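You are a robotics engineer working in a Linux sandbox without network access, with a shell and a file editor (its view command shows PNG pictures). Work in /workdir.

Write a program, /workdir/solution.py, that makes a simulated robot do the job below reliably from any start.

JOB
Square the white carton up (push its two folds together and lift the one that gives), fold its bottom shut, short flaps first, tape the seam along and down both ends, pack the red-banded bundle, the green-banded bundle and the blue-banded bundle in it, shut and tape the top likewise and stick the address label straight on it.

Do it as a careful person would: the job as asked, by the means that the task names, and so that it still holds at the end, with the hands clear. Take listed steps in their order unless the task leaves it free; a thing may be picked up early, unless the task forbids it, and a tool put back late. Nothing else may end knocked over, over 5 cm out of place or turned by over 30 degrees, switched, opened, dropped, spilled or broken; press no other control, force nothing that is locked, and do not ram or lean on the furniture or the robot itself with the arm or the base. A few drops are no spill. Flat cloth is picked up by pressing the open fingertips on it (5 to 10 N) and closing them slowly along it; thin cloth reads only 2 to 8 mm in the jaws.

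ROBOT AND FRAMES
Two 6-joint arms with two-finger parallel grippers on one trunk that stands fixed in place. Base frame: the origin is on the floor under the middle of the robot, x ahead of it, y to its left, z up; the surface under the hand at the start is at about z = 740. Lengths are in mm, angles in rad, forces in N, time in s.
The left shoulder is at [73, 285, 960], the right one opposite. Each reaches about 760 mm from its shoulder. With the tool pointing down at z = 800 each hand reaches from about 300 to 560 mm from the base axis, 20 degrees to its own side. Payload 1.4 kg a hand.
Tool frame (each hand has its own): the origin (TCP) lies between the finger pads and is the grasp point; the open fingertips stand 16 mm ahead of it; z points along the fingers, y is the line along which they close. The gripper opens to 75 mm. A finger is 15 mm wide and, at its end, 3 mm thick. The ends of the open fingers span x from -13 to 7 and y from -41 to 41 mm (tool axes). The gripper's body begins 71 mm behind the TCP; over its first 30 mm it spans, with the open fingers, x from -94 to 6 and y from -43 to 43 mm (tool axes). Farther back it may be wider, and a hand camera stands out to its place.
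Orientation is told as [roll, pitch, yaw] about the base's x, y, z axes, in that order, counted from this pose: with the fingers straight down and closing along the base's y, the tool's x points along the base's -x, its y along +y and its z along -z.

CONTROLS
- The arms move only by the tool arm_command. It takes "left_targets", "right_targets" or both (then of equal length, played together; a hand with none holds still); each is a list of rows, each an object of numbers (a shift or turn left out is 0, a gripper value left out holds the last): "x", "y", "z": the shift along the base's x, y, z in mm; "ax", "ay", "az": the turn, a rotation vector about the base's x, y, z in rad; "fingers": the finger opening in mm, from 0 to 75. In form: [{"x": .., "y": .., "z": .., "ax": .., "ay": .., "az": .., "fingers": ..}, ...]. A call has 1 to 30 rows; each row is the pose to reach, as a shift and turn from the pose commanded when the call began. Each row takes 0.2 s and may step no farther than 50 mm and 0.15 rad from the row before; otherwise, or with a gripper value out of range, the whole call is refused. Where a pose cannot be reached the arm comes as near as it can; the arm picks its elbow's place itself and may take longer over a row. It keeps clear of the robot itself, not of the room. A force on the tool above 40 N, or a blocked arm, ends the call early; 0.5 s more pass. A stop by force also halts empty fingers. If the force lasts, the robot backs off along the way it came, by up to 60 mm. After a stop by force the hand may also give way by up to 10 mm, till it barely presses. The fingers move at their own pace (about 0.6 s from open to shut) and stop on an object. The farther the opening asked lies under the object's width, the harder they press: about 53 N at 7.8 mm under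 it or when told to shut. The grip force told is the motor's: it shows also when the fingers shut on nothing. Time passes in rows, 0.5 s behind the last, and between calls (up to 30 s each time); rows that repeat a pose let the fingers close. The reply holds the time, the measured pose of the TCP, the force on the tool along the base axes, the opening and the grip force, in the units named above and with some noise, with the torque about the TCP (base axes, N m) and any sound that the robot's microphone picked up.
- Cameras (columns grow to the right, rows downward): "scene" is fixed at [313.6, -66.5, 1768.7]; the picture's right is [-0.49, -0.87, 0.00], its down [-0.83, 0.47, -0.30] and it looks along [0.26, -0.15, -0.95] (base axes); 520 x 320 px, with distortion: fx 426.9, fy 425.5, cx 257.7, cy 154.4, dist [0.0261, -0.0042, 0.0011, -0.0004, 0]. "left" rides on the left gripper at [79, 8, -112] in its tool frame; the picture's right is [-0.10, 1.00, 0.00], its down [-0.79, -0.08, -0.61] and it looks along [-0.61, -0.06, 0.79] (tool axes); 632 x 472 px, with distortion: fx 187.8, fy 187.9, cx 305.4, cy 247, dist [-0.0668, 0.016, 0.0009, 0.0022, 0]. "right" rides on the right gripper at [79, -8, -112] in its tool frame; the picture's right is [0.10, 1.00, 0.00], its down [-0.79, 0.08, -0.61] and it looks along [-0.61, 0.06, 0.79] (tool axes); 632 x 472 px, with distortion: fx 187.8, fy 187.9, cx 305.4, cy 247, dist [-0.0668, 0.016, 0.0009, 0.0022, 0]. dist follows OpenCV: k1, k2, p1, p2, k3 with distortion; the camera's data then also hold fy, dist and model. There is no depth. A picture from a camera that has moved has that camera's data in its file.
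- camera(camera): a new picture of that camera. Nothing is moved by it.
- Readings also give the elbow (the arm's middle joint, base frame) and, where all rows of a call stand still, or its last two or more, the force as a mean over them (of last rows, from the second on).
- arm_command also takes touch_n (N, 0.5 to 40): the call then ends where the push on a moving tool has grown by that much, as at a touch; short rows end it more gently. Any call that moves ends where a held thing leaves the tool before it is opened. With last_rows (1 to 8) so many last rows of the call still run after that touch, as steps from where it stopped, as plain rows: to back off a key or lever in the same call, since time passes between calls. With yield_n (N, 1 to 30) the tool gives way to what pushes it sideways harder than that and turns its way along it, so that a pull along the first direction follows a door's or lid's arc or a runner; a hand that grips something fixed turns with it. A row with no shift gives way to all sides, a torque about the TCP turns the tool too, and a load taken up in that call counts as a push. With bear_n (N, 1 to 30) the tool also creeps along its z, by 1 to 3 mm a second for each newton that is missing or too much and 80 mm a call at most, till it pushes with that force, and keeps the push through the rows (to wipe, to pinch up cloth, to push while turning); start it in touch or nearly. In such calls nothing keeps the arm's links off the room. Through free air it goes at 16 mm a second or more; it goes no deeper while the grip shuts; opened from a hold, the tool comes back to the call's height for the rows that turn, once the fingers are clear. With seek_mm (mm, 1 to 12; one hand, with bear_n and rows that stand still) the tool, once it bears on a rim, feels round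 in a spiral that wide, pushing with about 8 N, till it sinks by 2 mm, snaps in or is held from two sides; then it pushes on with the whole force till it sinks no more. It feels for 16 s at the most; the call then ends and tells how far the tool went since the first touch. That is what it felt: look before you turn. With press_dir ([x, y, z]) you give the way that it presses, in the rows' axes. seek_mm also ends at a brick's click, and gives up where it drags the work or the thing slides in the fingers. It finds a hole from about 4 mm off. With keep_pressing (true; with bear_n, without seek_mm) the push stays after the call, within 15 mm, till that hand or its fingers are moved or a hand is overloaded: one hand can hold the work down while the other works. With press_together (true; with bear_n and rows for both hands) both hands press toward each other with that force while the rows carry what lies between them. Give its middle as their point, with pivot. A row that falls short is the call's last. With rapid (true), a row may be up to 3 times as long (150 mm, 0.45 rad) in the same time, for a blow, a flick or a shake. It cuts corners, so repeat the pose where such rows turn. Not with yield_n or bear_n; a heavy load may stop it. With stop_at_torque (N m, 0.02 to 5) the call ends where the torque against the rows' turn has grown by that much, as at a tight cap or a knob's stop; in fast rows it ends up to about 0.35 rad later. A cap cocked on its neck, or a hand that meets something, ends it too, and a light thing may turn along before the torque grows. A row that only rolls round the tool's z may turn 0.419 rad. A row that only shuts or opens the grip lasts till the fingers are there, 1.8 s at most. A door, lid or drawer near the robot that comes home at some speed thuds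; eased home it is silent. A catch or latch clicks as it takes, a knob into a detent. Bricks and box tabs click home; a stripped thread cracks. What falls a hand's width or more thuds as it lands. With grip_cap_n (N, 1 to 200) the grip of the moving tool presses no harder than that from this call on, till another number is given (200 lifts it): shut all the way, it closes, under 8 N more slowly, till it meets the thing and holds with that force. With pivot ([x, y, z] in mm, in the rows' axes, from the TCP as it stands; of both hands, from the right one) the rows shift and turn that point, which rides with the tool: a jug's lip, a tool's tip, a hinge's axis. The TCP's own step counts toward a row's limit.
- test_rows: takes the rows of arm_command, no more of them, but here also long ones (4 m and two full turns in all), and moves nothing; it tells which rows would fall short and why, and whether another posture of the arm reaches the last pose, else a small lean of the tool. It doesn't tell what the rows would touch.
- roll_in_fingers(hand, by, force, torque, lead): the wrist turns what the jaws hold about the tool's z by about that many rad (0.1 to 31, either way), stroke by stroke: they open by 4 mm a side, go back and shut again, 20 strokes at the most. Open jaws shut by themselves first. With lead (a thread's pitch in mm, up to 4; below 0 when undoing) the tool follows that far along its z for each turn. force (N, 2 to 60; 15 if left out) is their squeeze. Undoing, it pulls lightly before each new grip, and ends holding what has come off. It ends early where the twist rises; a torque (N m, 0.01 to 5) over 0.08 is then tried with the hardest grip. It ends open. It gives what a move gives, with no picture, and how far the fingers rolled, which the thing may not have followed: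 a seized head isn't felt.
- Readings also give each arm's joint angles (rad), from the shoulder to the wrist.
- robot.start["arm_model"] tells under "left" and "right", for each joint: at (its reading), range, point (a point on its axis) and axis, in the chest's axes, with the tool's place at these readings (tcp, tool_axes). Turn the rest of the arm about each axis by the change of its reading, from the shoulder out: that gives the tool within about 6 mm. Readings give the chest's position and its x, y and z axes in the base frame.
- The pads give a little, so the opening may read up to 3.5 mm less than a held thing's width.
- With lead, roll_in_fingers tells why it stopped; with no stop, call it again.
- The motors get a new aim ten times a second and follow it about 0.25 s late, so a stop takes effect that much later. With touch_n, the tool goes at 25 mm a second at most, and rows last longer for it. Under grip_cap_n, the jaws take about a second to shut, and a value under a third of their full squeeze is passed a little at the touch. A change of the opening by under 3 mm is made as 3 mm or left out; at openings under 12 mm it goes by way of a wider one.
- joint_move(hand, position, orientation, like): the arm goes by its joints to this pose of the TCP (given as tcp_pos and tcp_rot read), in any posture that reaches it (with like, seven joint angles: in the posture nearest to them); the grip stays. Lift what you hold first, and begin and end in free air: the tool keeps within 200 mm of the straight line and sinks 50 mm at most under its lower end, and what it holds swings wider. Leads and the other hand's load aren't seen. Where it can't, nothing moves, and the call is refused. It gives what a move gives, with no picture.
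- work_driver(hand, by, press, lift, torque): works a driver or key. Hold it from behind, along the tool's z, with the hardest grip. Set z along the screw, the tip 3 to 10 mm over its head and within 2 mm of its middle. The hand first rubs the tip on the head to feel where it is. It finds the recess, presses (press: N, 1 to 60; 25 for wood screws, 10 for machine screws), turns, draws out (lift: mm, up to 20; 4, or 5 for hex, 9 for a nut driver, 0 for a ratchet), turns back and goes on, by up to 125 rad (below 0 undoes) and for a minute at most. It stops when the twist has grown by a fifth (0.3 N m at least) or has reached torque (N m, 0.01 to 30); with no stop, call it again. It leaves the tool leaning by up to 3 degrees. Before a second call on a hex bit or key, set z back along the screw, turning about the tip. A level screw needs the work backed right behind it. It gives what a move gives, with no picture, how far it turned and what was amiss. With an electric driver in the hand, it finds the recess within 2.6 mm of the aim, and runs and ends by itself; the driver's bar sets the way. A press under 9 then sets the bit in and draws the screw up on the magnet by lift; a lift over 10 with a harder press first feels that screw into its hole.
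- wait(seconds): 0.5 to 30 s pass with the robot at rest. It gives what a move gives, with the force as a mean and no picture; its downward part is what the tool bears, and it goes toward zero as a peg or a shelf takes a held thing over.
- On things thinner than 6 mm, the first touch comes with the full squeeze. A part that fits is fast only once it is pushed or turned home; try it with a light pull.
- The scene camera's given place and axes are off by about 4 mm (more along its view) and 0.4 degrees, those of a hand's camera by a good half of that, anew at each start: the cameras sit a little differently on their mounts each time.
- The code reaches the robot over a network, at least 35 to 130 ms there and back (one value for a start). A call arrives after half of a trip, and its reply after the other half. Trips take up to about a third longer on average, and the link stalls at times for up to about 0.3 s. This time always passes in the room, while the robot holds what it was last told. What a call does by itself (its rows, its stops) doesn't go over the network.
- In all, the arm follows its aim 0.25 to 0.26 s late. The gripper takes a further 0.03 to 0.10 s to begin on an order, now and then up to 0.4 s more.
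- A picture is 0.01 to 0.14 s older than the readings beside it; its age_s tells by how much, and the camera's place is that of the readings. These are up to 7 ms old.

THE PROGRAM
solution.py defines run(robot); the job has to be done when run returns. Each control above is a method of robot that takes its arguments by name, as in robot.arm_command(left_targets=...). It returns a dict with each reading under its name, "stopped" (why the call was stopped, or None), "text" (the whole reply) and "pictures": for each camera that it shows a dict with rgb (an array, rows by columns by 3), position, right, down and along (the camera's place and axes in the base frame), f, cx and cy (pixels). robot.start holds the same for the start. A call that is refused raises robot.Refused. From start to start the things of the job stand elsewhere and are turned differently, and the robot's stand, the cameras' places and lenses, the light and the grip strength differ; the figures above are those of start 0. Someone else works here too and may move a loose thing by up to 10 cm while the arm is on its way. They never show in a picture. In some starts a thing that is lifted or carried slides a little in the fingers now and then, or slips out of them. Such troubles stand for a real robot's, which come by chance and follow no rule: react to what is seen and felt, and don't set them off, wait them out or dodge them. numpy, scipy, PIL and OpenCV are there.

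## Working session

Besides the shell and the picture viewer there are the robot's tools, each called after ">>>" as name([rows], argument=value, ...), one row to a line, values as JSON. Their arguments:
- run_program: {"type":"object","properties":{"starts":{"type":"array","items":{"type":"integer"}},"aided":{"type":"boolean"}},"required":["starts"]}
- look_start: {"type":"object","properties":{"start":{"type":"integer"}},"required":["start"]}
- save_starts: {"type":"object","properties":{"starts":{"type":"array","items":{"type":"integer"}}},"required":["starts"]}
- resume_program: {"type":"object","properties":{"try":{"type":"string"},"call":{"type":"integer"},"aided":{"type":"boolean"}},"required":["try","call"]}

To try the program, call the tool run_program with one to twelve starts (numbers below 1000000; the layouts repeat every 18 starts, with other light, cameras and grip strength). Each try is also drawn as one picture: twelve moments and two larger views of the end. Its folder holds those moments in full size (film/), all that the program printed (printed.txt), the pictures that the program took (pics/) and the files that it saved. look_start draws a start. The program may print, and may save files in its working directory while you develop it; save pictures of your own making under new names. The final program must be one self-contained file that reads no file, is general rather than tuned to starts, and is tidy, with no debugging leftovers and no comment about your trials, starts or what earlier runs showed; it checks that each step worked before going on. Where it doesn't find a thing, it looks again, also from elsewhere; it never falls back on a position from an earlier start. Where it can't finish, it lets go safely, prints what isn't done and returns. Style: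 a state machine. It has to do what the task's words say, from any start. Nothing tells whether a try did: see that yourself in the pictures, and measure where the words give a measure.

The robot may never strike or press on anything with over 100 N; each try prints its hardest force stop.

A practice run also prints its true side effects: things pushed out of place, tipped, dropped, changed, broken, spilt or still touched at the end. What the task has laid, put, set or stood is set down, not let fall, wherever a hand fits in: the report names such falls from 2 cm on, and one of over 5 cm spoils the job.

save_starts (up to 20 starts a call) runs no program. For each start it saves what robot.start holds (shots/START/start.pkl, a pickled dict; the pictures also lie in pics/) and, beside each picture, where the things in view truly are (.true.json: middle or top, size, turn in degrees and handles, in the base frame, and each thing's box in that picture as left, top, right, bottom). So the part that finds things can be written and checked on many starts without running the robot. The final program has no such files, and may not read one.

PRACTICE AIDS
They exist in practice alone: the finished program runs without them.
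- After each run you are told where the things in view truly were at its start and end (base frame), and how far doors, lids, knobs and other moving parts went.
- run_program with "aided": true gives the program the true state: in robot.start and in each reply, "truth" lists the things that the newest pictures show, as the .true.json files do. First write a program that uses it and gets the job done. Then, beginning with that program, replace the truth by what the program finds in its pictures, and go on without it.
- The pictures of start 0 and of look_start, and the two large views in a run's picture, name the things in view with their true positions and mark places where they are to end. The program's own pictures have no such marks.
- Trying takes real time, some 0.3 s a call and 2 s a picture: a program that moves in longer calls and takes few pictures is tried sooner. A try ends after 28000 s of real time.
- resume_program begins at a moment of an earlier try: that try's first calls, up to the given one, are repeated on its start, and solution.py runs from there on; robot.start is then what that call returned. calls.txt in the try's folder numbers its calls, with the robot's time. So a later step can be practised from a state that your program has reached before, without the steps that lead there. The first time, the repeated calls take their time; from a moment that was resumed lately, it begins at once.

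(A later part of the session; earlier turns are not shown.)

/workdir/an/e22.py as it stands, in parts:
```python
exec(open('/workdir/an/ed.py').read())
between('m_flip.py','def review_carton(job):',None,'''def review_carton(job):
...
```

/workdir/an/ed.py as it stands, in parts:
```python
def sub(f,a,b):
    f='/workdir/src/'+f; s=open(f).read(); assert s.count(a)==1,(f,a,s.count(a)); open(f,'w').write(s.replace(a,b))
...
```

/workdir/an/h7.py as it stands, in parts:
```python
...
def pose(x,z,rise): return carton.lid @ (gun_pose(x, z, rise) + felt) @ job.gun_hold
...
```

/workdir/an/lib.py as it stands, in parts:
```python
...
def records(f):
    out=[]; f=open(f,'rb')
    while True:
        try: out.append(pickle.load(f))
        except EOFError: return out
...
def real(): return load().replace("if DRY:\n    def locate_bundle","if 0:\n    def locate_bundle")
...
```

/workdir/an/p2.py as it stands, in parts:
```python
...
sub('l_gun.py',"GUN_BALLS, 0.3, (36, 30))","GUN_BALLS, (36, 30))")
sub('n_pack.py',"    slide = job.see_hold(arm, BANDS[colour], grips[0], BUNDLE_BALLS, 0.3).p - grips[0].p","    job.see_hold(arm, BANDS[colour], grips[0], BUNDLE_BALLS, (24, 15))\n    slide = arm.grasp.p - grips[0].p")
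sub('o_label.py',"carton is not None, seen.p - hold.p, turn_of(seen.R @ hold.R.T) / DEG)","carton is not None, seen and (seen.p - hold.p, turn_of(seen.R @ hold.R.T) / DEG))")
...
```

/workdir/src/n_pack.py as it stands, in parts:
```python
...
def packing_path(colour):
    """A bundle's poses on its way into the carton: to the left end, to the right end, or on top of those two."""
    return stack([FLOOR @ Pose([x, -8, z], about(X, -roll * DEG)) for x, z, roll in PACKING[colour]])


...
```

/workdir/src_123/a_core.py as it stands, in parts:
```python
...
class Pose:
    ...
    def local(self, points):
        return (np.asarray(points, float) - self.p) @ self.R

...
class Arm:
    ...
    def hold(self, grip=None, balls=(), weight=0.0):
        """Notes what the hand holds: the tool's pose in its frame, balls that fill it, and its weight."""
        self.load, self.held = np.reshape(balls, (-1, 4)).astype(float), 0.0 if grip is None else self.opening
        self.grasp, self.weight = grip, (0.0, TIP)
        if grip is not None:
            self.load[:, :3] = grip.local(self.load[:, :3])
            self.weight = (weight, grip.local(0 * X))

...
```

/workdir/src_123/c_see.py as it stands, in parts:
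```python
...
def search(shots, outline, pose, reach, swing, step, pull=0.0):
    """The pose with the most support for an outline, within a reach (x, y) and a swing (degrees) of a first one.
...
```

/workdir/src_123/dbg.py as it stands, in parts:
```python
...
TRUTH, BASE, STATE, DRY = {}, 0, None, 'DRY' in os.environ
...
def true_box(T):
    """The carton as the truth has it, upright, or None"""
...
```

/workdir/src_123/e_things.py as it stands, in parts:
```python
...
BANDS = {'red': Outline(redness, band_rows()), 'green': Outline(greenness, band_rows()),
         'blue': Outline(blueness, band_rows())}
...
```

```bash
cd /workdir && cat > an/w6.py <<'E'
exec(open('/workdir/an/lib.py').read()); exec(real())
import re
for d in sorted(glob.glob('/workdir/runs/12[12]_*')):
    L=open(d+'/printed.txt').read().split('\n'); log=records(d+'/log.pkl'); out=[]; on=False; hold=None
    for l in L:
        if '] -> ' in l: on='-> pack' in l
        m=re.search(r'hold \(array\(\[([^]]*)\]',l)
        if m and on: hold=[float(v) for v in m[1].split(',')]; sight=None
        m=re.match(r'\s+sight_carton \d+r \((\S+) (\S+) (\S+)',l)
        if m and on and hold and sight is None: sight=m.groups()
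        m=re.match(r'\s+\[(\d+)\] in \[',l)
        if m and hold:
            T={t['name']:t for t in log[int(m[1])].get('truth') or []}; TRUTH.update(T); K=true_box(T); c=list(BANDS)[len(out)%3]; t=T.get(c+'-banded bundle')
            out.append(f"hold {hold[0]:4.0f} {hold[2]:3.0f} s {sight[1]:>3} {sight[2]:>3} x {K.pose.local(t['centre'])[0]:4.0f} |" if K and t else '?'); hold=None
    print(d[-3:],*out)
E
python3 an/w6.py
```

```text
163 hold  -34  30 s   0   2 x  -51 | hold   32  29 s   0   1 x   55 | hold  -12  35 s   1  -1 x    1 |
164
165 hold  -39  29 s  -4   1 x  -50 | hold   31  27 s  -6   1 x   55 | hold  -10  30 s  -7   1 x    2 |
167 hold  -38  32 s  -9   4 x  -50 | hold   34  26 s  -8   2 x   59 | hold   -9  29 s  -8   1 x    4 |
168
170 hold  -31  30 s  -7   4 x  -47 | hold   34  29 s  -7   3 x   58 | hold   -9  29 s  -9   2 x    8 |
171 hold  -30  27 s  -5  -0 x  -48 | hold   32  23 s  -2  -1 x   54 | hold   -7  27 s  -2  -2 x    2 |
172 hold  -34  33 s   0   4 x  -48 | hold   31  23 s  -1   3 x   57 | hold  -11  32 s  -1   3 x    4 |
173 hold  -35  30 s   5   4 x  -58 | hold   33  26 s  -3   4 x   52 | hold  -10  34 s  -3   3 x    1 |
177 hold  -33  30 s  -2   2 x  -47 | hold   31  23 s  -2   0 x   52 | hold   -9  29 s  -1   0 x    2 |
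178 hold  -32  31 s  -1   1 x  -50 | hold   34  30 s  -4   1 x   56 | hold   -9  30 s  -5   2 x    6 |
179
180 hold  -38  26 s   0  -1 x  -45 | hold   33  20 s  -2   1 x   53 | hold   -4  19 s  -3   2 x    6 |
182 hold  -34  33 s  -6   1 x  -47 | hold   33  29 s  -6   1 x   56 | hold  -11  32 s  -8   1 x    3 |
183 hold  -33  30 s  -8   0 x  -45 | hold   32  27 s  -7   1 x   56 | hold   -9  27 s  -7   1 x    4 |
184 hold  -32  30 s  -3   2 x  -45 | hold   31  30 s  -3   3 x   57 | hold   -8  26 s  -6   3 x    5 |
186 hold  -33  30 s   2   3 x  -55 | hold   30  30 s  -4   2 x   56 | hold  -11  30 s  -4   1 x    6 |
187 hold  -32  27 s   1   2 x  -45 | hold   32  26 s  -0   1 x   56 | hold   -9  27 s   1   1 x    1 |
188 hold  -30  24 s  -8  -2 x  -48 |
191 hold  -35  30 s  -1   5 x  -55 | hold   32  24 s   0   2 x   51 | hold  -11  29 s  -0   2 x   -1 |
192 hold  -32  30 s -10   3 x  -45 | hold   32  26 s  -9   3 x   58 | hold   -7  29 s -11   3 x    6 |
193 hold  -33  30 s  -2   3 x  -47 | hold   31  24 s  -3   3 x   57 | hold   -8  29 s  -5   2 x    5 |
194 hold  -34  30 s   5   2 x  -56 | hold   32  28 s   1   3 x   55 | hold   -8  32 s  -1   4 x    3 |
197 hold  -21  17 s  -2   3 x  -44 | hold   32  15 s  -2   1 x   54 | hold   -6  26 s  -2   2 x    4 |
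```

```bash
cd /workdir && python3 - <<'E'
exec(open('/workdir/an/ed.py').read())
sub('n_pack.py','to the left end, to the right end, or on top of those two.','up against the left end, to the right end, or on those two.')
E
./mk.sh final && python3 an/lint.py; diff final_123.py solution.py; cp solution.py final_126.py; rm -rf src_126; cp -r src src_126; md5sum solution.py
```

```text
1560,1561c1560,1561
<     """Tips a bundle that stands on its side flat again, by drawing the shut fingers across its top."""
<     name, options = 'bundle ' + colour, []
---
>     """Tips a bundle that stands on its side flat again: the shut fingers push at its upper edge, rising as they go."""
>     name, balls, options = 'bundle ' + colour, hand_balls(0), []
1564c1564,1568
<         ease, tool = plan_draw(job, arm, ('arm', name), [pose.p + 4 * way + 55 * Z], 70 * way)
---
>         tools, shift = placed(pose.p - 34 * way + 35 * Z, TURNS[TURNS[:, 2, 2] < -0.3], TIP), 72 * way + 23 * Z
>         tools = tools[(job.things[name].distance(tools.at(balls[:, :3])) > balls[:, 3] + 4).all(-1)]
>         ease = np.min([job.rate(arm, tools + by, opening=0, touching=True, ignore=('arm', name))
>                        for by in (40 * Z, 0 * Z, shift, shift + 45 * Z)], 0)
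>         worth = np.where(ease > 0.2, np.minimum(ease, 0.7) + 0.3 * np.minimum(tools.R[:, :, 2] @ way, 0.4), -9)
1566,1567c1570,1571
<         options.append((ease + min(room, 20) / 30 - way[0] / 10, arm, tool, way))
<     score, arm, tool, way = max(options, key=lambda option: option[0])
---
>         options.append((worth.max() + min(room, 20) / 30 - way[0] / 10, arm, tools[worth.argmax()], way, shift))
>     score, arm, tool, way, shift = max(options, key=lambda option: option[0])
1570c1574
<     draw_along(job, arm, tool, 0, 70 * way, 4)
---
>     draw_along(job, arm, tool, 0, shift, 0)
2855c2859
< PACKING = dict(zip(BANDS, ([(40, 186, 16), (42, 150, 12), (48, 100, 9), (54, 45, 8), (53, 8, 8)],
---
> PACKING = dict(zip(BANDS, ([(40, 186, 16), (42, 150, 12), (48, 100, 9), (55, 45, 8), (65, 8, 8)],
2861c2865
<     """A bundle's poses on its way into the carton: to the left end, to the right end, or on top of those two."""
---
>     """A bundle's poses on its way into the carton: up against the left end, to the right end, or on those two."""
63ef34e1add94290a0ff22ab233466c0  solution.py
```

>>> run_program(starts=[216,217,218,219,220,221,222,223,224,225,226,227], aided=false)

```text
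start 216: the program ran to its end; ended at 1537 s after 796 calls; force stops 0; side effects: none; picture: runs/126_start216/film.png
truly, at the start (base frame, mm): red-banded bundle middle [694.0, -12.0, 757.0], turned -123.0 degrees; white carton inside top [479.0, -303.0, 818.0], turned -173.0 degrees; green-banded bundle middle [444.0, -148.0, 757.0], turned -157.0 degrees; blue-banded bundle middle [647.0, -138.0, 757.0], turned 94.0 degrees; address label middle [766.0, -201.0, 815.0], turned -109.0 degrees; white carton back bottom flap middle [325.0, -278.0, 751.0], turned to 0.0 degrees (shut 90.0, open 0.0); white carton right bottom flap middle [291.0, -287.0, 744.0], turned to -0.0 degrees (shut 90.0, open 0.0); white carton back wall middle [336.0, -366.0, 751.0], turned to 178.0 degrees (shut 90.0, open 0.0); white carton back top flap middle [348.0, -455.0, 751.0], turned to 0.0 degrees (shut 90.0, open 0.0); white carton front bottom flap middle [474.0, -259.0, 742.0], turned to 0.0 degrees (shut 90.0, open 0.0); white carton left bottom flap middle [509.0, -259.0, 748.0], turned to 0.0 degrees (shut 90.0, open 0.0); white carton left wall middle [520.0, -343.0, 748.0], turned to 2.0 degrees (shut 90.0, open 0.0); white carton front top flap middle [496.0, -435.0, 742.0], turned to 0.0 degrees (shut 90.0, open 0.0); white carton left top flap middle [531.0, -427.0, 748.0], turned to 0.0 degrees (shut 90.0, open 0.0); red tape gun middle [223.0, -677.0, 769.0], turned -36.0 degrees
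truly, at the end (base frame, mm): white carton middle [319.0, -226.0, 792.0], turned 70.0 degrees; address label middle [421.0, -263.0, 845.0], turned -20.0 degrees; white carton left top flap middle [366.0, -318.0, 839.0], turned to 89.7 degrees (shut 90.0, open 0.0); white carton left wall middle [354.0, -354.0, 792.0], turned to 87.4 degrees (shut 90.0, open 0.0); white carton front top flap middle [355.0, -239.0, 843.0], turned to 89.9 degrees (shut 90.0, open 0.0); white carton back top flap middle [430.0, -259.0, 843.0], turned to 89.8 degrees (shut 90.0, open 0.0); white carton right top flap middle [419.0, -180.0, 839.0], turned to 89.7 degrees (shut 90.0, open 0.0); white carton back wall middle [466.0, -272.0, 792.0], turned to 92.6 degrees (shut 90.0, open 0.0); red tape gun middle [220.0, -687.0, 769.0], turned -34.0 degrees
truly, parts that move: white carton back bottom flap turns from 90 (shut) to 0 (open) degrees: 0 at the start, -4.8 to 90.3 on the way, 90 at the end; white carton right bottom flap turns from 90 (shut) to 0 (open) degrees: -0 at the start, -0 to 103 on the way, 89.7 at the end; white carton back wall turns from 90 (shut) to 0 (open) degrees: 178 at the start, 45 to 178 on the way, 92.6 at the end; white carton back top flap turns from 90 (shut) to 0 (open) degrees: 0 at the start, -1.4 to 90.3 on the way, 89.8 at the end; white carton front bottom flap turns from 90 (shut) to 0 (open) degrees: 0 at the start, -1.7 to 90 on the way, 90 at the end; white carton left bottom flap turns from 90 (shut) to 0 (open) degrees: 0 at the start, -5.3 to 100.4 on the way, 89.7 at the end; white carton left wall turns from 90 (shut) to 0 (open) degrees: 2 at the start, 2 to 135 on the way, 87.4 at the end; white carton front top flap turns from 90 (shut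) to 0 (open) degrees: 0 at the start, -6.2 to 90.3 on the way, 89.9 at the end
pack: the red-banded bundle is not where it was
The carton is packed, taped and labelled.

start 217: the program ran to its end; ended at 1414 s after 706 calls; force stops 0; side effects: none; picture: runs/126_start217/film.png
truly, at the start (base frame, mm): red-banded bundle middle [689.0, 39.0, 757.0], turned 144.0 degrees; white carton inside top [359.0, -190.0, 818.0], turned -107.0 degrees; green-banded bundle middle [497.0, -15.0, 757.0], turned 33.0 degrees; blue-banded bundle middle [592.0, -75.0, 757.0], turned -135.0 degrees; address label middle [763.0, -82.0, 815.0], turned -155.0 degrees; white carton back bottom flap middle [274.0, -321.0, 751.0], turned to 0.0 degrees (shut 90.0, open 0.0); white carton front bottom flap middle [317.0, -177.0, 742.0], turned to 0.0 degrees (shut 90.0, open 0.0); white carton left bottom flap middle [331.0, -145.0, 748.0], turned to 0.0 degrees (shut 90.0, open 0.0); white carton back wall middle [359.0, -346.0, 751.0], turned to 178.0 degrees (shut 90.0, open 0.0); white carton left wall middle [412.0, -169.0, 748.0], turned to 2.0 degrees (shut 90.0, open 0.0); white carton back top flap middle [444.0, -372.0, 751.0], turned to 0.0 degrees (shut 90.0, open 0.0); white carton front top flap middle [487.0, -228.0, 742.0], turned to 0.0 degrees (shut 90.0, open 0.0); white carton left top flap middle [494.0, -193.0, 748.0], turned to 0.0 degrees (shut 90.0, open 0.0); red tape gun middle [199.0, -571.0, 769.0], turned -15.0 degrees; carton leaflet middle [647.0, -493.0, 873.0], turned -129.0 degrees
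truly, at the end (base frame, mm): white carton middle [387.0, -193.0, 792.0], turned 62.0 degrees; address label middle [430.0, -211.0, 846.0], turned 151.0 degrees; white carton left top flap middle [421.0, -290.0, 839.0], turned to 89.7 degrees (shut 90.0, open 0.0); white carton left wall middle [405.0, -324.0, 792.0], turned to 87.4 degrees (shut 90.0, open 0.0); white carton front top flap middle [421.0, -210.0, 843.0], turned to 90.0 degrees (shut 90.0, open 0.0); red tape gun middle [198.0, -574.0, 769.0], turned -14.0 degrees; white carton back top flap middle [493.0, -240.0, 843.0], turned to 89.4 degrees (shut 90.0, open 0.0)
truly, parts that move: white carton back bottom flap turns from 90 (shut) to 0 (open) degrees: 0 at the start, -3.7 to 90.3 on the way, 90 at the end; white carton front bottom flap turns from 90 (shut) to 0 (open) degrees: 0 at the start, -1.6 to 90.3 on the way, 90 at the end; white carton left bottom flap turns from 90 (shut) to 0 (open) degrees: 0 at the start, -5.6 to 101.9 on the way, 89.7 at the end; white carton back wall turns from 90 (shut) to 0 (open) degrees: 178 at the start, 45 to 178 on the way, 92.6 at the end; white carton left wall turns from 90 (shut) to 0 (open) degrees: 2 at the start, 2 to 135 on the way, 87.4 at the end; white carton back top flap turns from 90 (shut) to 0 (open) degrees: 0 at the start, -1.4 to 90.3 on the way, 89.4 at the end; white carton front top flap turns from 90 (shut) to 0 (open) degrees: 0 at the start, -0.2 to 90.3 on the way, 90 at the end; white carton left top flap turns from 90 (shut) to 0 (open) degrees: 0 at the start, 0 to 98.4 on the way, 89.7 at the end
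The carton is packed, taped and labelled.

start 218: the program ran to its end; ended at 1509 s after 863 calls; force stops 0; side effects: none; picture: runs/126_start218/film.png
truly, at the start (base frame, mm): red-banded bundle middle [573.0, 25.0, 757.0], turned 38.0 degrees; white carton inside top [370.0, -274.0, 818.0], turned -159.0 degrees; green-banded bundle middle [546.0, -172.0, 757.0], turned -129.0 degrees; blue-banded bundle middle [599.0, -282.0, 757.0], turned 128.0 degrees; address label middle [667.0, -33.0, 815.0], turned -127.0 degrees; white carton back wall middle [245.0, -368.0, 751.0], turned to 178.0 degrees (shut 90.0, open 0.0); white carton left wall middle [418.0, -303.0, 748.0], turned to 2.0 degrees (shut 90.0, open 0.0); white carton back bottom flap middle [214.0, -285.0, 751.0], turned to 0.0 degrees (shut 90.0, open 0.0); white carton front bottom flap middle [354.0, -232.0, 742.0], turned to 0.0 degrees (shut 90.0, open 0.0); white carton left bottom flap middle [388.0, -224.0, 748.0], turned to 0.0 degrees (shut 90.0, open 0.0); white carton back top flap middle [277.0, -451.0, 751.0], turned to 0.0 degrees (shut 90.0, open 0.0); white carton front top flap middle [417.0, -399.0, 742.0], turned to 0.0 degrees (shut 90.0, open 0.0); white carton left top flap middle [448.0, -383.0, 748.0], turned to 0.0 degrees (shut 90.0, open 0.0); white carton right bottom flap middle [182.0, -301.0, 744.0], turned to -0.0 degrees (shut 90.0, open 0.0); white carton right top flap middle [242.0, -460.0, 744.0], turned to -0.0 degrees (shut 90.0, open 0.0); red tape gun middle [200.0, -585.0, 769.0], turned -48.0 degrees
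truly, at the end (base frame, mm): white carton middle [358.0, -200.0, 792.0], turned 86.0 degrees; address label middle [403.0, -208.0, 845.0], turned 177.0 degrees; white carton left top flap middle [430.0, -281.0, 839.0], turned to 89.7 degrees (shut 90.0, open 0.0); white carton left wall middle [426.0, -319.0, 792.0], turned to 92.2 degrees (shut 90.0, open 0.0); white carton front top flap middle [396.0, -202.0, 843.0], turned to 90.1 degrees (shut 90.0, open 0.0); white carton back top flap middle [472.0, -213.0, 843.0], turned to 89.6 degrees (shut 90.0, open 0.0); red tape gun middle [203.0, -590.0, 769.0], turned -47.0 degrees; white carton right top flap middle [437.0, -134.0, 839.0], turned to 89.8 degrees (shut 90.0, open 0.0)
truly, parts that move: white carton back wall turns from 90 (shut) to 0 (open) degrees: 178 at the start, 45 to 178 on the way, 87.8 at the end; white carton left wall turns from 90 (shut) to 0 (open) degrees: 2 at the start, 2 to 135 on the way, 92.2 at the end; white carton back bottom flap turns from 90 (shut) to 0 (open) degrees: 0 at the start, -6.2 to 90.3 on the way, 90 at the end; white carton front bottom flap turns from 90 (shut) to 0 (open) degrees: 0 at the start, -1.7 to 90 on the way, 90 at the end; white carton left bottom flap turns from 90 (shut) to 0 (open) degrees: 0 at the start, -5.2 to 100 on the way, 89.7 at the end; white carton back top flap turns from 90 (shut) to 0 (open) degrees: 0 at the start, -2.6 to 90.3 on the way, 89.6 at the end; white carton front top flap turns from 90 (shut) to 0 (open) degrees: 0 at the start, -1.6 to 90.3 on the way, 90.1 at the end; white carton left top flap turns from 90 (shut) to 0 (open) degrees: 0 at the start, 0 to 93.6 on the way, 89.7 at the end
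shelve: the green-banded bundle is not where it was
The carton is packed, taped and labelled.

start 219: the program ran to its end; ended at 1338 s after 700 calls; force stops 0; side effects: none; picture: runs/126_start219/film.png
truly, at the start (base frame, mm): white carton middle [305.0, -297.0, 742.0], turned -97.0 degrees; red-banded bundle middle [530.0, 49.0, 757.0], turned 23.0 degrees; white carton inside top [260.0, -292.0, 818.0], turned -97.0 degrees; green-banded bundle middle [372.0, -62.0, 757.0], turned -128.0 degrees; blue-banded bundle middle [519.0, -120.0, 757.0], turned -28.0 degrees; address label middle [632.0, -172.0, 815.0], turned -129.0 degrees; white carton left wall middle [309.0, -262.0, 748.0], turned to 2.0 degrees (shut 90.0, open 0.0); white carton left bottom flap middle [225.0, -252.0, 748.0], turned to 0.0 degrees (shut 90.0, open 0.0); white carton left top flap middle [393.0, -272.0, 748.0], turned to 0.0 degrees (shut 90.0, open 0.0); white carton front bottom flap middle [216.0, -286.0, 742.0], turned to 0.0 degrees (shut 90.0, open 0.0); white carton front top flap middle [393.0, -308.0, 742.0], turned to 0.0 degrees (shut 90.0, open 0.0); white carton back wall middle [287.0, -446.0, 751.0], turned to 178.0 degrees (shut 90.0, open 0.0); white carton back bottom flap middle [198.0, -435.0, 751.0], turned to 0.0 degrees (shut 90.0, open 0.0); white carton back top flap middle [375.0, -457.0, 751.0], turned to 0.0 degrees (shut 90.0, open 0.0); label feeder middle [652.0, -188.0, 777.0], turned -129.0 degrees; carton leaflet middle [597.0, -544.0, 873.0], turned -139.0 degrees
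truly, at the end (base frame, mm): white carton middle [305.0, -226.0, 792.0], turned 79.0 degrees; address label middle [351.0, -234.0, 845.0], turned 169.0 degrees; white carton left top flap middle [365.0, -310.0, 839.0], turned to 89.7 degrees (shut 90.0, open 0.0); white carton front top flap middle [343.0, -233.0, 843.0], turned to 89.9 degrees (shut 90.0, open 0.0); white carton left wall middle [359.0, -347.0, 792.0], turned to 87.4 degrees (shut 90.0, open 0.0); white carton back top flap middle [420.0, -242.0, 843.0], turned to 89.8 degrees (shut 90.0, open 0.0); white carton right top flap middle [397.0, -166.0, 839.0], turned to 89.7 degrees (shut 90.0, open 0.0); white carton back wall middle [457.0, -250.0, 792.0], turned to 92.6 degrees (shut 90.0, open 0.0); carton leaflet middle [597.0, -544.0, 873.0], turned -139.0 degrees; red tape gun middle [63.0, -572.0, 769.0], turned -25.0 degrees
truly, parts that move: white carton left wall turns from 90 (shut) to 0 (open) degrees: 2 at the start, 2 to 135 on the way, 87.4 at the end; white carton left bottom flap turns from 90 (shut) to 0 (open) degrees: 0 at the start, -5.3 to 99.3 on the way, 89.7 at the end; white carton left top flap turns from 90 (shut) to 0 (open) degrees: 0 at the start, -1.4 to 98.4 on the way, 89.7 at the end; white carton front bottom flap turns from 90 (shut) to 0 (open) degrees: 0 at the start, -1.8 to 90 on the way, 90 at the end; white carton front top flap turns from 90 (shut) to 0 (open) degrees: 0 at the start, 0 to 90.3 on the way, 89.9 at the end; white carton back wall turns from 90 (shut) to 0 (open) degrees: 178 at the start, 45 to 178 on the way, 92.6 at the end; white carton back bottom flap turns from 90 (shut) to 0 (open) degrees: 0 at the start, -5.7 to 90.1 on the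 way, 90 at the end; white carton back top flap turns from 90 (shut) to 0 (open) degrees: 0 at the start, -2.4 to 90.1 on the way, 89.8 at the end
The carton is packed, taped and labelled.

start 220: the program ran to its end; ended at 1466 s after 749 calls; force stops 0; side effects: none; picture: runs/126_start220/film.png
truly, at the start (base frame, mm): red-banded bundle middle [577.0, -37.0, 757.0], turned -176.0 degrees; white carton inside top [356.0, -330.0, 818.0], turned -137.0 degrees; green-banded bundle middle [432.0, -158.0, 757.0], turned -129.0 degrees; blue-banded bundle middle [559.0, -253.0, 757.0], turned -47.0 degrees; address label middle [689.0, -204.0, 815.0], turned -125.0 degrees; white carton back bottom flap middle [217.0, -401.0, 751.0], turned to 0.0 degrees (shut 90.0, open 0.0); white carton front bottom flap middle [326.0, -298.0, 742.0], turned to 0.0 degrees (shut 90.0, open 0.0); white carton right bottom flap middle [194.0, -428.0, 744.0], turned to -0.0 degrees (shut 90.0, open 0.0); white carton left bottom flap middle [354.0, -276.0, 748.0], turned to 0.0 degrees (shut 90.0, open 0.0); white carton back wall middle [278.0, -465.0, 751.0], turned to 178.0 degrees (shut 90.0, open 0.0); white carton left wall middle [412.0, -338.0, 748.0], turned to 2.0 degrees (shut 90.0, open 0.0); white carton back top flap middle [339.0, -530.0, 751.0], turned to 0.0 degrees (shut 90.0, open 0.0); white carton front top flap middle [448.0, -427.0, 742.0], turned to 0.0 degrees (shut 90.0, open 0.0); white carton left top flap middle [471.0, -400.0, 748.0], turned to 0.0 degrees (shut 90.0, open 0.0); red tape gun middle [126.0, -586.0, 769.0], turned -42.0 degrees; carton leaflet middle [524.0, -601.0, 873.0], turned -133.0 degrees
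truly, at the end (base frame, mm): white carton middle [257.0, -257.0, 792.0], turned 87.0 degrees; address label middle [297.0, -260.0, 845.0], turned 177.0 degrees; white carton left top flap middle [329.0, -332.0, 839.0], turned to 89.7 degrees (shut 90.0, open 0.0); white carton front top flap middle [295.0, -259.0, 843.0], turned to 90.0 degrees (shut 90.0, open 0.0); white carton left wall middle [329.0, -370.0, 792.0], turned to 88.1 degrees (shut 90.0, open 0.0); white carton back top flap middle [373.0, -257.0, 843.0], turned to 89.9 degrees (shut 90.0, open 0.0); white carton right top flap middle [339.0, -184.0, 839.0], turned to 89.7 degrees (shut 90.0, open 0.0); white carton back wall middle [411.0, -259.0, 792.0], turned to 91.9 degrees (shut 90.0, open 0.0); red tape gun middle [111.0, -590.0, 769.0], turned -29.0 degrees; carton leaflet middle [535.0, -614.0, 873.0], turned -137.0 degrees
truly, parts that move: white carton back bottom flap turns from 90 (shut) to 0 (open) degrees: 0 at the start, -4.5 to 90.3 on the way, 90 at the end; white carton front bottom flap turns from 90 (shut) to 0 (open) degrees: 0 at the start, -1.5 to 90 on the way, 90 at the end; white carton right bottom flap turns from 90 (shut) to 0 (open) degrees: -0 at the start, -0.1 to 100.8 on the way, 89.7 at the end; white carton left bottom flap turns from 90 (shut) to 0 (open) degrees: 0 at the start, -5.4 to 99 on the way, 89.7 at the end; white carton back wall turns from 90 (shut) to 0 (open) degrees: 178 at the start, 45 to 178 on the way, 91.9 at the end; white carton left wall turns from 90 (shut) to 0 (open) degrees: 2 at the start, 2 to 135 on the way, 88.1 at the end; white carton back top flap turns from 90 (shut) to 0 (open) degrees: 0 at the start, -2.5 to 90.2 on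 the way, 89.9 at the end; white carton front top flap turns from 90 (shut) to 0 (open) degrees: 0 at the start, -0.9 to 90.3 on the way, 90 at the end
shelve: something has slipped from the right hand
shelve: the green-banded bundle is not where it was
shelve: the green-banded bundle is not where it was
shelve: the green-banded bundle is not where it was
The carton is packed, taped and labelled.

start 221: the program ran to its end; ended at 1598 s after 816 calls; force stops 0; side effects: none; picture: runs/126_start221/film.png
truly, at the start (base frame, mm): red-banded bundle middle [563.0, 204.0, 757.0], turned -50.0 degrees; white carton inside top [319.0, -46.0, 818.0], turned -144.0 degrees; green-banded bundle middle [488.0, 94.0, 757.0], turned 78.0 degrees; blue-banded bundle middle [564.0, -19.0, 757.0], turned 108.0 degrees; address label middle [679.0, 99.0, 815.0], turned -129.0 degrees; white carton back top flap middle [275.0, -242.0, 751.0], turned to 0.0 degrees (shut 90.0, open 0.0); white carton left bottom flap middle [323.0, 7.0, 748.0], turned to 0.0 degrees (shut 90.0, open 0.0); white carton front bottom flap middle [293.0, -10.0, 742.0], turned to 0.0 degrees (shut 90.0, open 0.0); white carton back wall middle [223.0, -170.0, 751.0], turned to 178.0 degrees (shut 90.0, open 0.0); white carton front top flap middle [397.0, -154.0, 742.0], turned to 0.0 degrees (shut 90.0, open 0.0); white carton left wall middle [373.0, -62.0, 748.0], turned to 2.0 degrees (shut 90.0, open 0.0); white carton left top flap middle [423.0, -131.0, 748.0], turned to 0.0 degrees (shut 90.0, open 0.0); red tape gun middle [110.0, -450.0, 769.0], turned -22.0 degrees; carton leaflet middle [606.0, -317.0, 873.0], turned -119.0 degrees; white carton back bottom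 flap middle [171.0, -98.0, 751.0], turned to 0.0 degrees (shut 90.0, open 0.0)
truly, at the end (base frame, mm): white carton middle [344.0, -194.0, 792.0], turned 87.0 degrees; address label middle [390.0, -198.0, 845.0], turned 177.0 degrees; white carton left top flap middle [419.0, -274.0, 839.0], turned to 89.7 degrees (shut 90.0, open 0.0); red tape gun middle [173.0, -479.0, 769.0], turned 2.0 degrees; white carton left wall middle [416.0, -312.0, 792.0], turned to 92.3 degrees (shut 90.0, open 0.0); white carton front top flap middle [382.0, -195.0, 843.0], turned to 90.0 degrees (shut 90.0, open 0.0); white carton back top flap middle [459.0, -205.0, 843.0], turned to 89.7 degrees (shut 90.0, open 0.0)
truly, parts that move: white carton back top flap turns from 90 (shut) to 0 (open) degrees: 0 at the start, -2.4 to 90.1 on the way, 89.7 at the end; white carton left bottom flap turns from 90 (shut) to 0 (open) degrees: 0 at the start, -5.3 to 100.6 on the way, 89.7 at the end; white carton front bottom flap turns from 90 (shut) to 0 (open) degrees: 0 at the start, -1.7 to 90.2 on the way, 90 at the end; white carton back wall turns from 90 (shut) to 0 (open) degrees: 178 at the start, 45 to 178 on the way, 87.7 at the end; white carton front top flap turns from 90 (shut) to 0 (open) degrees: 0 at the start, -2 to 90.3 on the way, 90 at the end; white carton left wall turns from 90 (shut) to 0 (open) degrees: 2 at the start, 2 to 135 on the way, 92.3 at the end; white carton left top flap turns from 90 (shut) to 0 (open) degrees: 0 at the start, 0 to 98.4 on the way, 89.7 at the end; white carton back bottom flap turns from 90 (shut) to 0 (open) degrees: 0 at the start, -3.9 to 90.3 on the way, 90 at the end
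check_tape: the tape does not run down both ends
The carton is packed, taped and labelled.

start 222: the program ran to its end; ended at 1455 s after 721 calls; force stops 0; side effects: none; picture: runs/126_start222/film.png
truly, at the start (base frame, mm): red-banded bundle middle [506.0, -210.0, 757.0], turned -76.0 degrees; white carton inside top [280.0, -216.0, 818.0], turned -135.0 degrees; green-banded bundle middle [407.0, -18.0, 757.0], turned 102.0 degrees; blue-banded bundle middle [508.0, 81.0, 757.0], turned -119.0 degrees; address label middle [590.0, -110.0, 815.0], turned -135.0 degrees; white carton left wall middle [336.0, -223.0, 748.0], turned to 2.0 degrees (shut 90.0, open 0.0); white carton front top flap middle [374.0, -310.0, 742.0], turned to 0.0 degrees (shut 90.0, open 0.0); white carton left top flap middle [396.0, -283.0, 748.0], turned to 0.0 degrees (shut 90.0, open 0.0); white carton back wall middle [205.0, -354.0, 751.0], turned to 178.0 degrees (shut 90.0, open 0.0); white carton left bottom flap middle [276.0, -163.0, 748.0], turned to 0.0 degrees (shut 90.0, open 0.0); white carton back top flap middle [268.0, -416.0, 751.0], turned to 0.0 degrees (shut 90.0, open 0.0); white carton front bottom flap middle [248.0, -185.0, 742.0], turned to 0.0 degrees (shut 90.0, open 0.0); white carton back bottom flap middle [142.0, -291.0, 751.0], turned to 0.0 degrees (shut 90.0, open 0.0); carton leaflet middle [505.0, -547.0, 873.0], turned -135.0 degrees; label feeder middle [609.0, -128.0, 777.0], turned -135.0 degrees; red tape gun middle [30.0, -548.0, 769.0], turned -35.0 degrees
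truly, at the end (base frame, mm): white carton middle [350.0, -248.0, 792.0], turned 89.0 degrees; address label middle [391.0, -248.0, 845.0], turned 179.0 degrees; white carton left top flap middle [424.0, -319.0, 839.0], turned to 89.7 degrees (shut 90.0, open 0.0); white carton front top flap middle [388.0, -248.0, 843.0], turned to 90.0 degrees (shut 90.0, open 0.0); white carton left wall middle [425.0, -357.0, 792.0], turned to 87.5 degrees (shut 90.0, open 0.0); carton leaflet middle [505.0, -548.0, 873.0], turned -135.0 degrees; white carton back top flap middle [465.0, -243.0, 843.0], turned to 89.8 degrees (shut 90.0, open 0.0); white carton right top flap middle [429.0, -172.0, 839.0], turned to 89.7 degrees (shut 90.0, open 0.0)
truly, parts that move: white carton left wall turns from 90 (shut) to 0 (open) degrees: 2 at the start, 2 to 135 on the way, 87.5 at the end; white carton front top flap turns from 90 (shut) to 0 (open) degrees: 0 at the start, -6.3 to 90.3 on the way, 90 at the end; white carton left top flap turns from 90 (shut) to 0 (open) degrees: 0 at the start, 0 to 98.4 on the way, 89.7 at the end; white carton back wall turns from 90 (shut) to 0 (open) degrees: 178 at the start, 45 to 178 on the way, 92.5 at the end; white carton left bottom flap turns from 90 (shut) to 0 (open) degrees: 0 at the start, -5.6 to 100.6 on the way, 89.7 at the end; white carton back top flap turns from 90 (shut) to 0 (open) degrees: 0 at the start, -3.8 to 90.2 on the way, 89.8 at the end; white carton front bottom flap turns from 90 (shut) to 0 (open) degrees: 0 at the start, -1.8 to 90.2 on the way, 90 at the end; white carton back bottom flap turns from 90 (shut) to 0 (open) degrees: 0 at the start, -4.1 to 90.3 on the way, 90 at the end
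put_gun_down: something has slipped from the right hand
The carton is packed, taped and labelled.

start 223: the program ran to its end; ended at 1965 s after 880 calls; force stops 0; side effects: bundle red is still touched; bundle green is still touched; bundle blue is still touched; picture: runs/126_start223/film.png
truly, at the start (base frame, mm): red-banded bundle middle [593.0, 129.0, 757.0], turned -144.0 degrees; white carton inside top [389.0, -101.0, 818.0], turned -139.0 degrees; green-banded bundle middle [503.0, 47.0, 757.0], turned -130.0 degrees; blue-banded bundle middle [661.0, -11.0, 757.0], turned 154.0 degrees; address label middle [709.0, -129.0, 815.0], turned -126.0 degrees; white carton back wall middle [306.0, -234.0, 751.0], turned to 178.0 degrees (shut 90.0, open 0.0); white carton back bottom flap middle [247.0, -167.0, 751.0], turned to 0.0 degrees (shut 90.0, open 0.0); white carton back top flap middle [365.0, -300.0, 751.0], turned to 0.0 degrees (shut 90.0, open 0.0); white carton left wall middle [445.0, -111.0, 748.0], turned to 2.0 degrees (shut 90.0, open 0.0); white carton front bottom flap middle [360.0, -68.0, 742.0], turned to 0.0 degrees (shut 90.0, open 0.0); white carton left bottom flap middle [389.0, -48.0, 748.0], turned to 0.0 degrees (shut 90.0, open 0.0); white carton front top flap middle [477.0, -201.0, 742.0], turned to 0.0 degrees (shut 90.0, open 0.0); white carton left top flap middle [501.0, -175.0, 748.0], turned to 0.0 degrees (shut 90.0, open 0.0); carton leaflet middle [609.0, -459.0, 873.0], turned -142.0 degrees; red tape gun middle [227.0, -513.0, 769.0], turned -44.0 degrees; label feeder middle [730.0, -144.0, 777.0], turned -126.0 degrees
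truly, at the end (base frame, mm): white carton middle [412.0, -149.0, 742.0], turned 96.0 degrees; red-banded bundle middle [115.0, 82.0, 873.0], turned 165.0 degrees; green-banded bundle middle [113.0, -14.0, 873.0], turned -16.0 degrees; blue-banded bundle middle [91.0, -109.0, 873.0], turned 14.0 degrees; address label middle [709.0, -129.0, 815.0], turned -126.0 degrees; white carton left top flap middle [340.0, -267.0, 819.0], turned to 0.0 degrees (shut 90.0, open 0.0); red tape gun middle [283.0, -455.0, 769.0], turned 23.0 degrees; white carton back top flap middle [323.0, -154.0, 895.0], turned to 0.7 degrees (shut 90.0, open 0.0); white carton left wall middle [424.0, -258.0, 819.0], turned to 87.7 degrees (shut 90.0, open 0.0); white carton back wall middle [411.0, -144.0, 895.0], turned to 92.3 degrees (shut 90.0, open 0.0); white carton right top flap middle [315.0, -45.0, 818.0], turned to 0.0 degrees (shut 90.0, open 0.0); white carton right wall middle [399.0, -35.0, 819.0], turned to 87.7 degrees (shut 90.0, open 0.0); white carton left bottom flap middle [467.0, -215.0, 817.0], turned to 89.7 degrees (shut 90.0, open 0.0); white carton back bottom flap middle [463.0, -138.0, 857.0], turned to 87.8 degrees (shut 90.0, open 0.0)
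truly, parts that move: white carton back wall turns from 90 (shut) to 0 (open) degrees: 178 at the start, 45 to 178 on the way, 92.3 at the end; white carton back bottom flap turns from 90 (shut) to 0 (open) degrees: 0 at the start, -4.9 to 90.3 on the way, 87.8 at the end; white carton back top flap turns from 90 (shut) to 0 (open) degrees: 0 at the start, -1.2 to 3.2 on the way, 0.7 at the end; white carton left wall turns from 90 (shut) to 0 (open) degrees: 2 at the start, 2 to 135 on the way, 87.7 at the end; white carton front bottom flap turns from 90 (shut) to 0 (open) degrees: 0 at the start, -1.6 to 90 on the way, 88.9 at the end; white carton left bottom flap turns from 90 (shut) to 0 (open) degrees: 0 at the start, -5.2 to 101.9 on the way, 89.7 at the end; white carton front top flap turns from 90 (shut) to 0 (open) degrees: 0 at the start, -0.6 to 3.6 on the way, 1 at the end; white carton left top flap turns from 90 (shut) to 0 (open) degrees: 0 at the start, 0 to 0 on the way, 0 at the end
line_up: the carton is not to be seen
Not done: packing the red-banded bundle, packing the green-banded bundle, packing the blue-banded bundle, shutting and taping its top, sticking the label on

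start 224: the program ran to its end; ended at 1733 s after 894 calls; force stops 0; side effects: red-banded bundle was let fall 2 cm into its place; picture: runs/126_start224/film.png
truly, at the start (base frame, mm): white carton middle [256.0, -212.0, 742.0], turned -128.0 degrees; red-banded bundle middle [496.0, 60.0, 757.0], turned -149.0 degrees; white carton inside top [221.0, -184.0, 818.0], turned -128.0 degrees; green-banded bundle middle [533.0, -80.0, 757.0], turned 131.0 degrees; blue-banded bundle middle [448.0, -121.0, 757.0], turned -61.0 degrees; address label middle [660.0, -149.0, 815.0], turned -109.0 degrees; white carton left top flap middle [345.0, -237.0, 748.0], turned to 0.0 degrees (shut 90.0, open 0.0); white carton front top flap middle [326.0, -267.0, 742.0], turned to 0.0 degrees (shut 90.0, open 0.0); white carton left wall middle [278.0, -184.0, 748.0], turned to 2.0 degrees (shut 90.0, open 0.0); white carton left bottom flap middle [212.0, -131.0, 748.0], turned to 0.0 degrees (shut 90.0, open 0.0); white carton back top flap middle [232.0, -384.0, 751.0], turned to 0.0 degrees (shut 90.0, open 0.0); white carton front bottom flap middle [187.0, -156.0, 742.0], turned to 0.0 degrees (shut 90.0, open 0.0); white carton back wall middle [163.0, -329.0, 751.0], turned to 178.0 degrees (shut 90.0, open 0.0); white carton back bottom flap middle [93.0, -274.0, 751.0], turned to 0.0 degrees (shut 90.0, open 0.0); carton leaflet middle [509.0, -487.0, 873.0], turned -126.0 degrees; label feeder middle [684.0, -158.0, 777.0], turned -109.0 degrees
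truly, at the end (base frame, mm): white carton middle [271.0, -276.0, 793.0], turned 111.0 degrees; address label middle [374.0, -240.0, 845.0], turned -161.0 degrees; white carton left top flap middle [372.0, -318.0, 839.0], turned to 89.7 degrees (shut 90.0, open 0.0); white carton front top flap middle [307.0, -262.0, 843.0], turned to 89.9 degrees (shut 90.0, open 0.0); white carton back top flap middle [381.0, -238.0, 843.0], turned to 89.7 degrees (shut 90.0, open 0.0); white carton left wall middle [384.0, -354.0, 792.0], turned to 91.7 degrees (shut 90.0, open 0.0); carton leaflet middle [510.0, -488.0, 873.0], turned -126.0 degrees; white carton back wall middle [416.0, -225.0, 792.0], turned to 88.3 degrees (shut 90.0, open 0.0)
truly, parts that move: white carton left top flap turns from 90 (shut) to 0 (open) degrees: 0 at the start, -0.3 to 97.5 on the way, 89.7 at the end; white carton front top flap turns from 90 (shut) to 0 (open) degrees: 0 at the start, 0 to 90.3 on the way, 89.9 at the end; white carton left wall turns from 90 (shut) to 0 (open) degrees: 2 at the start, 2 to 135 on the way, 91.7 at the end; white carton left bottom flap turns from 90 (shut) to 0 (open) degrees: 0 at the start, -5.6 to 99.1 on the way, 89.7 at the end; white carton back top flap turns from 90 (shut) to 0 (open) degrees: 0 at the start, -2.1 to 90 on the way, 89.7 at the end; white carton front bottom flap turns from 90 (shut) to 0 (open) degrees: 0 at the start, -2.5 to 90 on the way, 89.9 at the end; white carton back wall turns from 90 (shut) to 0 (open) degrees: 178 at the start, 45 to 178 on the way, 88.3 at the end; white carton back bottom flap turns from 90 (shut) to 0 (open) degrees: 0 at the start, -4.3 to 90.3 on the way, 90 at the end
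square_up: a move was cut short: right hand out of reach, approached as far as the arm can
square_up: a move was cut short: right hand out of reach, approached as far as the arm can
square_up: a move was cut short: right hand out of reach, approached as far as the arm can
The carton is packed, taped and labelled.

start 225: the program ran to its end; ended at 327 s after 174 calls; force stops 0; side effects: bundle red is still touched; bundle blue is still touched; picture: runs/126_start225/film.png
truly, at the start (base frame, mm): red-banded bundle middle [495.0, 30.0, 757.0], turned 66.0 degrees; white carton inside top [345.0, -142.0, 818.0], turned -135.0 degrees; green-banded bundle middle [691.0, 24.0, 757.0], turned -104.0 degrees; blue-banded bundle middle [598.0, -149.0, 757.0], turned -34.0 degrees; address label middle [735.0, -76.0, 815.0], turned -134.0 degrees; white carton back bottom flap middle [208.0, -218.0, 751.0], turned to 0.0 degrees (shut 90.0, open 0.0); white carton back wall middle [271.0, -280.0, 751.0], turned to 178.0 degrees (shut 90.0, open 0.0); white carton front bottom flap middle [313.0, -111.0, 742.0], turned to 0.0 degrees (shut 90.0, open 0.0); white carton left bottom flap middle [341.0, -89.0, 748.0], turned to 0.0 degrees (shut 90.0, open 0.0); white carton left wall middle [401.0, -149.0, 748.0], turned to 2.0 degrees (shut 90.0, open 0.0); white carton back top flap middle [334.0, -343.0, 751.0], turned to 0.0 degrees (shut 90.0, open 0.0); white carton front top flap middle [439.0, -236.0, 742.0], turned to 0.0 degrees (shut 90.0, open 0.0); white carton left top flap middle [461.0, -208.0, 748.0], turned to 0.0 degrees (shut 90.0, open 0.0); carton leaflet middle [576.0, -476.0, 873.0], turned -135.0 degrees
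truly, at the end (base frame, mm): white carton middle [376.0, -174.0, 742.0], turned -135.0 degrees; red-banded bundle middle [121.0, -9.0, 873.0], turned -14.0 degrees; white carton inside top [345.0, -142.0, 818.0], turned -135.0 degrees; green-banded bundle middle [722.0, 8.0, 757.0], turned -125.0 degrees; blue-banded bundle middle [122.0, -104.0, 873.0], turned 166.0 degrees; address label middle [735.0, -76.0, 815.0], turned -134.0 degrees; white carton back top flap middle [334.0, -343.0, 751.0], turned to 0.0 degrees (shut 90.0, open 0.0); red tape gun middle [146.0, -551.0, 769.0], turned -23.0 degrees; white carton back wall middle [271.0, -280.0, 751.0], turned to 178.0 degrees (shut 90.0, open 0.0); carton leaflet middle [576.0, -476.0, 873.0], turned -135.0 degrees
truly, parts that move: white carton back bottom flap turns from 90 (shut) to 0 (open) degrees: 0 at the start, 0 to 0 on the way, 0 at the end; white carton back wall turns from 90 (shut) to 0 (open) degrees: 178 at the start, 178 to 178 on the way, 178 at the end; white carton front bottom flap turns from 90 (shut) to 0 (open) degrees: 0 at the start, 0 to 0 on the way, 0 at the end; white carton left bottom flap turns from 90 (shut) to 0 (open) degrees: 0 at the start, 0 to 0 on the way, 0 at the end; white carton left wall turns from 90 (shut) to 0 (open) degrees: 2 at the start, 2 to 2 on the way, 2 at the end; white carton back top flap turns from 90 (shut) to 0 (open) degrees: 0 at the start, 0 to 0 on the way, 0 at the end; white carton front top flap turns from 90 (shut) to 0 (open) degrees: 0 at the start, 0 to 0 on the way, 0 at the end; white carton left top flap turns from 90 (shut) to 0 (open) degrees: 0 at the start, 0 to 0 on the way, 0 at the end
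shelve: a move was cut short: stopped in row 7 (right hand): the arm was blocked (hand on something outside); the commanded pose is now the measured one
shelve: a move was cut short: stopped in row 4 (right hand): the arm was blocked (hand on something outside); the commanded pose is now the measured one
shelve: no bundle can be reached
shelve: no bundle can be reached
shelve: no bundle can be reached
shelve: no bundle can be reached
shelve: no bundle can be reached
shelve: no bundle can be reached
Not done: squaring the carton up, shutting and taping its bottom, packing the red-banded bundle, packing the green-banded bundle, packing the blue-banded bundle, shutting and taping its top, sticking the label on

start 226: the program ran to its end; ended at 767 s after 419 calls; force stops 0; side effects: bundle red is still touched; bundle green is still touched; bundle blue is still touched; picture: runs/126_start226/film.png
truly, at the start (base frame, mm): white carton middle [350.0, -273.0, 742.0], turned -122.0 degrees; red-banded bundle middle [695.0, -18.0, 757.0], turned -32.0 degrees; white carton inside top [312.0, -249.0, 818.0], turned -122.0 degrees; green-banded bundle middle [455.0, -52.0, 757.0], turned 50.0 degrees; blue-banded bundle middle [544.0, -158.0, 757.0], turned -145.0 degrees; address label middle [645.0, -217.0, 815.0], turned -109.0 degrees; white carton left wall middle [369.0, -243.0, 748.0], turned to 2.0 degrees (shut 90.0, open 0.0); white carton front top flap middle [425.0, -320.0, 742.0], turned to 0.0 degrees (shut 90.0, open 0.0); white carton left top flap middle [441.0, -288.0, 748.0], turned to 0.0 degrees (shut 90.0, open 0.0); white carton back wall middle [271.0, -400.0, 751.0], turned to 178.0 degrees (shut 90.0, open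 0.0); white carton front bottom flap middle [275.0, -226.0, 742.0], turned to 0.0 degrees (shut 90.0, open 0.0); white carton left bottom flap middle [297.0, -198.0, 748.0], turned to 0.0 degrees (shut 90.0, open 0.0); white carton back top flap middle [346.0, -447.0, 751.0], turned to 0.0 degrees (shut 90.0, open 0.0); white carton back bottom flap middle [195.0, -353.0, 751.0], turned to 0.0 degrees (shut 90.0, open 0.0); label feeder middle [670.0, -226.0, 777.0], turned -109.0 degrees; red tape gun middle [193.0, -615.0, 769.0], turned -49.0 degrees
truly, at the end (base frame, mm): white carton middle [507.0, -166.0, 866.0], turned 76.0 degrees; white carton inside top [432.0, -147.0, 911.0], turned 76.0 degrees; blue-banded bundle middle [122.0, -107.0, 873.0], turned -165.0 degrees; address label middle [645.0, -217.0, 815.0], turned -109.0 degrees; white carton left bottom flap middle [414.0, -219.0, 915.0], turned to 87.1 degrees (shut 90.0, open 0.0); white carton left wall middle [405.0, -256.0, 866.0], turned to 89.9 degrees (shut 90.0, open 0.0); white carton back bottom flap middle [387.0, -136.0, 941.0], turned to 52.1 degrees (shut 90.0, open 0.0); red tape gun middle [349.0, -554.0, 767.0], turned 87.0 degrees; white carton front bottom flap middle [478.0, -158.0, 941.0], turned to 52.1 degrees (shut 90.0, open 0.0); white carton right bottom flap middle [450.0, -76.0, 915.0], turned to 87.1 degrees (shut 90.0, open 0.0); white carton right wall middle [459.0, -39.0, 866.0], turned to 89.9 degrees (shut 90.0, open 0.0); white carton left top flap middle [405.0, -256.0, 782.0], turned to -0.3 degrees (shut 90.0, open 0.0); white carton back wall middle [358.0, -129.0, 866.0], turned to 90.1 degrees (shut 90.0, open 0.0)
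truly, parts that move: white carton left wall turns from 90 (shut) to 0 (open) degrees: 2 at the start, 2 to 135 on the way, 89.9 at the end; white carton front top flap turns from 90 (shut) to 0 (open) degrees: 0 at the start, -2.6 to 2.5 on the way, 0.8 at the end; white carton left top flap turns from 90 (shut) to 0 (open) degrees: 0 at the start, -0.4 to 0 on the way, -0.3 at the end; white carton back wall turns from 90 (shut) to 0 (open) degrees: 178 at the start, 45 to 178 on the way, 90.1 at the end; white carton front bottom flap turns from 90 (shut) to 0 (open) degrees: 0 at the start, -1.5 to 90.3 on the way, 52.1 at the end; white carton left bottom flap turns from 90 (shut) to 0 (open) degrees: 0 at the start, -5.5 to 101.7 on the way, 87.1 at the end; white carton back top flap turns from 90 (shut) to 0 (open) degrees: 0 at the start, -1.3 to 5.6 on the way, 0.3 at the end; white carton back bottom flap turns from 90 (shut) to 0 (open) degrees: 0 at the start, -6.9 to 90.3 on the way, 52.1 at the end
take_gun: something has slipped from the right hand
take_gun: the tape gun is lost
take_gun: the tape gun is lost
take_gun: the tape gun is lost
take_gun: the tape gun is lost
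take_gun: the tape gun is lost
Not done: shutting and taping its bottom, packing the red-banded bundle, packing the green-banded bundle, packing the blue-banded bundle, shutting and taping its top, sticking the label on

start 227: the program ran to its end; ended at 1514 s after 818 calls; force stops 0; side effects: none; picture: runs/126_start227/film.png
truly, at the start (base frame, mm): red-banded bundle middle [682.0, 93.0, 757.0], turned -57.0 degrees; white carton inside top [340.0, -78.0, 818.0], turned -137.0 degrees; green-banded bundle middle [469.0, 85.0, 757.0], turned 31.0 degrees; blue-banded bundle middle [573.0, 157.0, 757.0], turned -122.0 degrees; address label middle [725.0, -115.0, 815.0], turned -141.0 degrees; white carton front top flap middle [431.0, -176.0, 742.0], turned to 0.0 degrees (shut 90.0, open 0.0); white carton back wall middle [261.0, -213.0, 751.0], turned to 178.0 degrees (shut 90.0, open 0.0); white carton left wall middle [396.0, -87.0, 748.0], turned to 2.0 degrees (shut 90.0, open 0.0); white carton left top flap middle [454.0, -149.0, 748.0], turned to 0.0 degrees (shut 90.0, open 0.0); white carton back top flap middle [322.0, -278.0, 751.0], turned to 0.0 degrees (shut 90.0, open 0.0); white carton front bottom flap middle [310.0, -46.0, 742.0], turned to 0.0 degrees (shut 90.0, open 0.0); white carton left bottom flap middle [338.0, -25.0, 748.0], turned to 0.0 degrees (shut 90.0, open 0.0); white carton back bottom flap middle [200.0, -148.0, 751.0], turned to 0.0 degrees (shut 90.0, open 0.0); carton leaflet middle [620.0, -466.0, 873.0], turned -139.0 degrees; label feeder middle [741.0, -135.0, 777.0], turned -141.0 degrees; red tape gun middle [180.0, -524.0, 769.0], turned -54.0 degrees
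truly, at the end (base frame, mm): white carton middle [395.0, -199.0, 792.0], turned 94.0 degrees; address label middle [439.0, -198.0, 845.0], turned -176.0 degrees; white carton left top flap middle [476.0, -265.0, 839.0], turned to 89.7 degrees (shut 90.0, open 0.0); red tape gun middle [182.0, -552.0, 769.0], turned -35.0 degrees; white carton front top flap middle [433.0, -196.0, 843.0], turned to 90.0 degrees (shut 90.0, open 0.0); white carton left wall middle [480.0, -304.0, 792.0], turned to 89.0 degrees (shut 90.0, open 0.0); white carton back top flap middle [510.0, -188.0, 843.0], turned to 89.7 degrees (shut 90.0, open 0.0)
truly, parts that move: white carton front top flap turns from 90 (shut) to 0 (open) degrees: 0 at the start, -2.4 to 90.3 on the way, 90 at the end; white carton back wall turns from 90 (shut) to 0 (open) degrees: 178 at the start, 45 to 178 on the way, 91 at the end; white carton left wall turns from 90 (shut) to 0 (open) degrees: 2 at the start, 2 to 135 on the way, 89 at the end; white carton left top flap turns from 90 (shut) to 0 (open) degrees: 0 at the start, 0 to 98.1 on the way, 89.7 at the end; white carton back top flap turns from 90 (shut) to 0 (open) degrees: 0 at the start, -2.3 to 90 on the way, 89.7 at the end; white carton front bottom flap turns from 90 (shut) to 0 (open) degrees: 0 at the start, -3.9 to 90 on the way, 90 at the end; white carton left bottom flap turns from 90 (shut) to 0 (open) degrees: 0 at the start, -5.4 to 100.7 on the way, 89.7 at the end; white carton back bottom flap turns from 90 (shut) to 0 (open) degrees: 0 at the start, -5 to 90.3 on the way, 90 at the end
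shelve: no free way for the left arm
shelve: no free way for the left arm
shelve: the red-banded bundle is not where it was
put_gun_down: a move was cut short: right hand out of reach, approached as far as the arm can
The carton is packed, taped and labelled.
```

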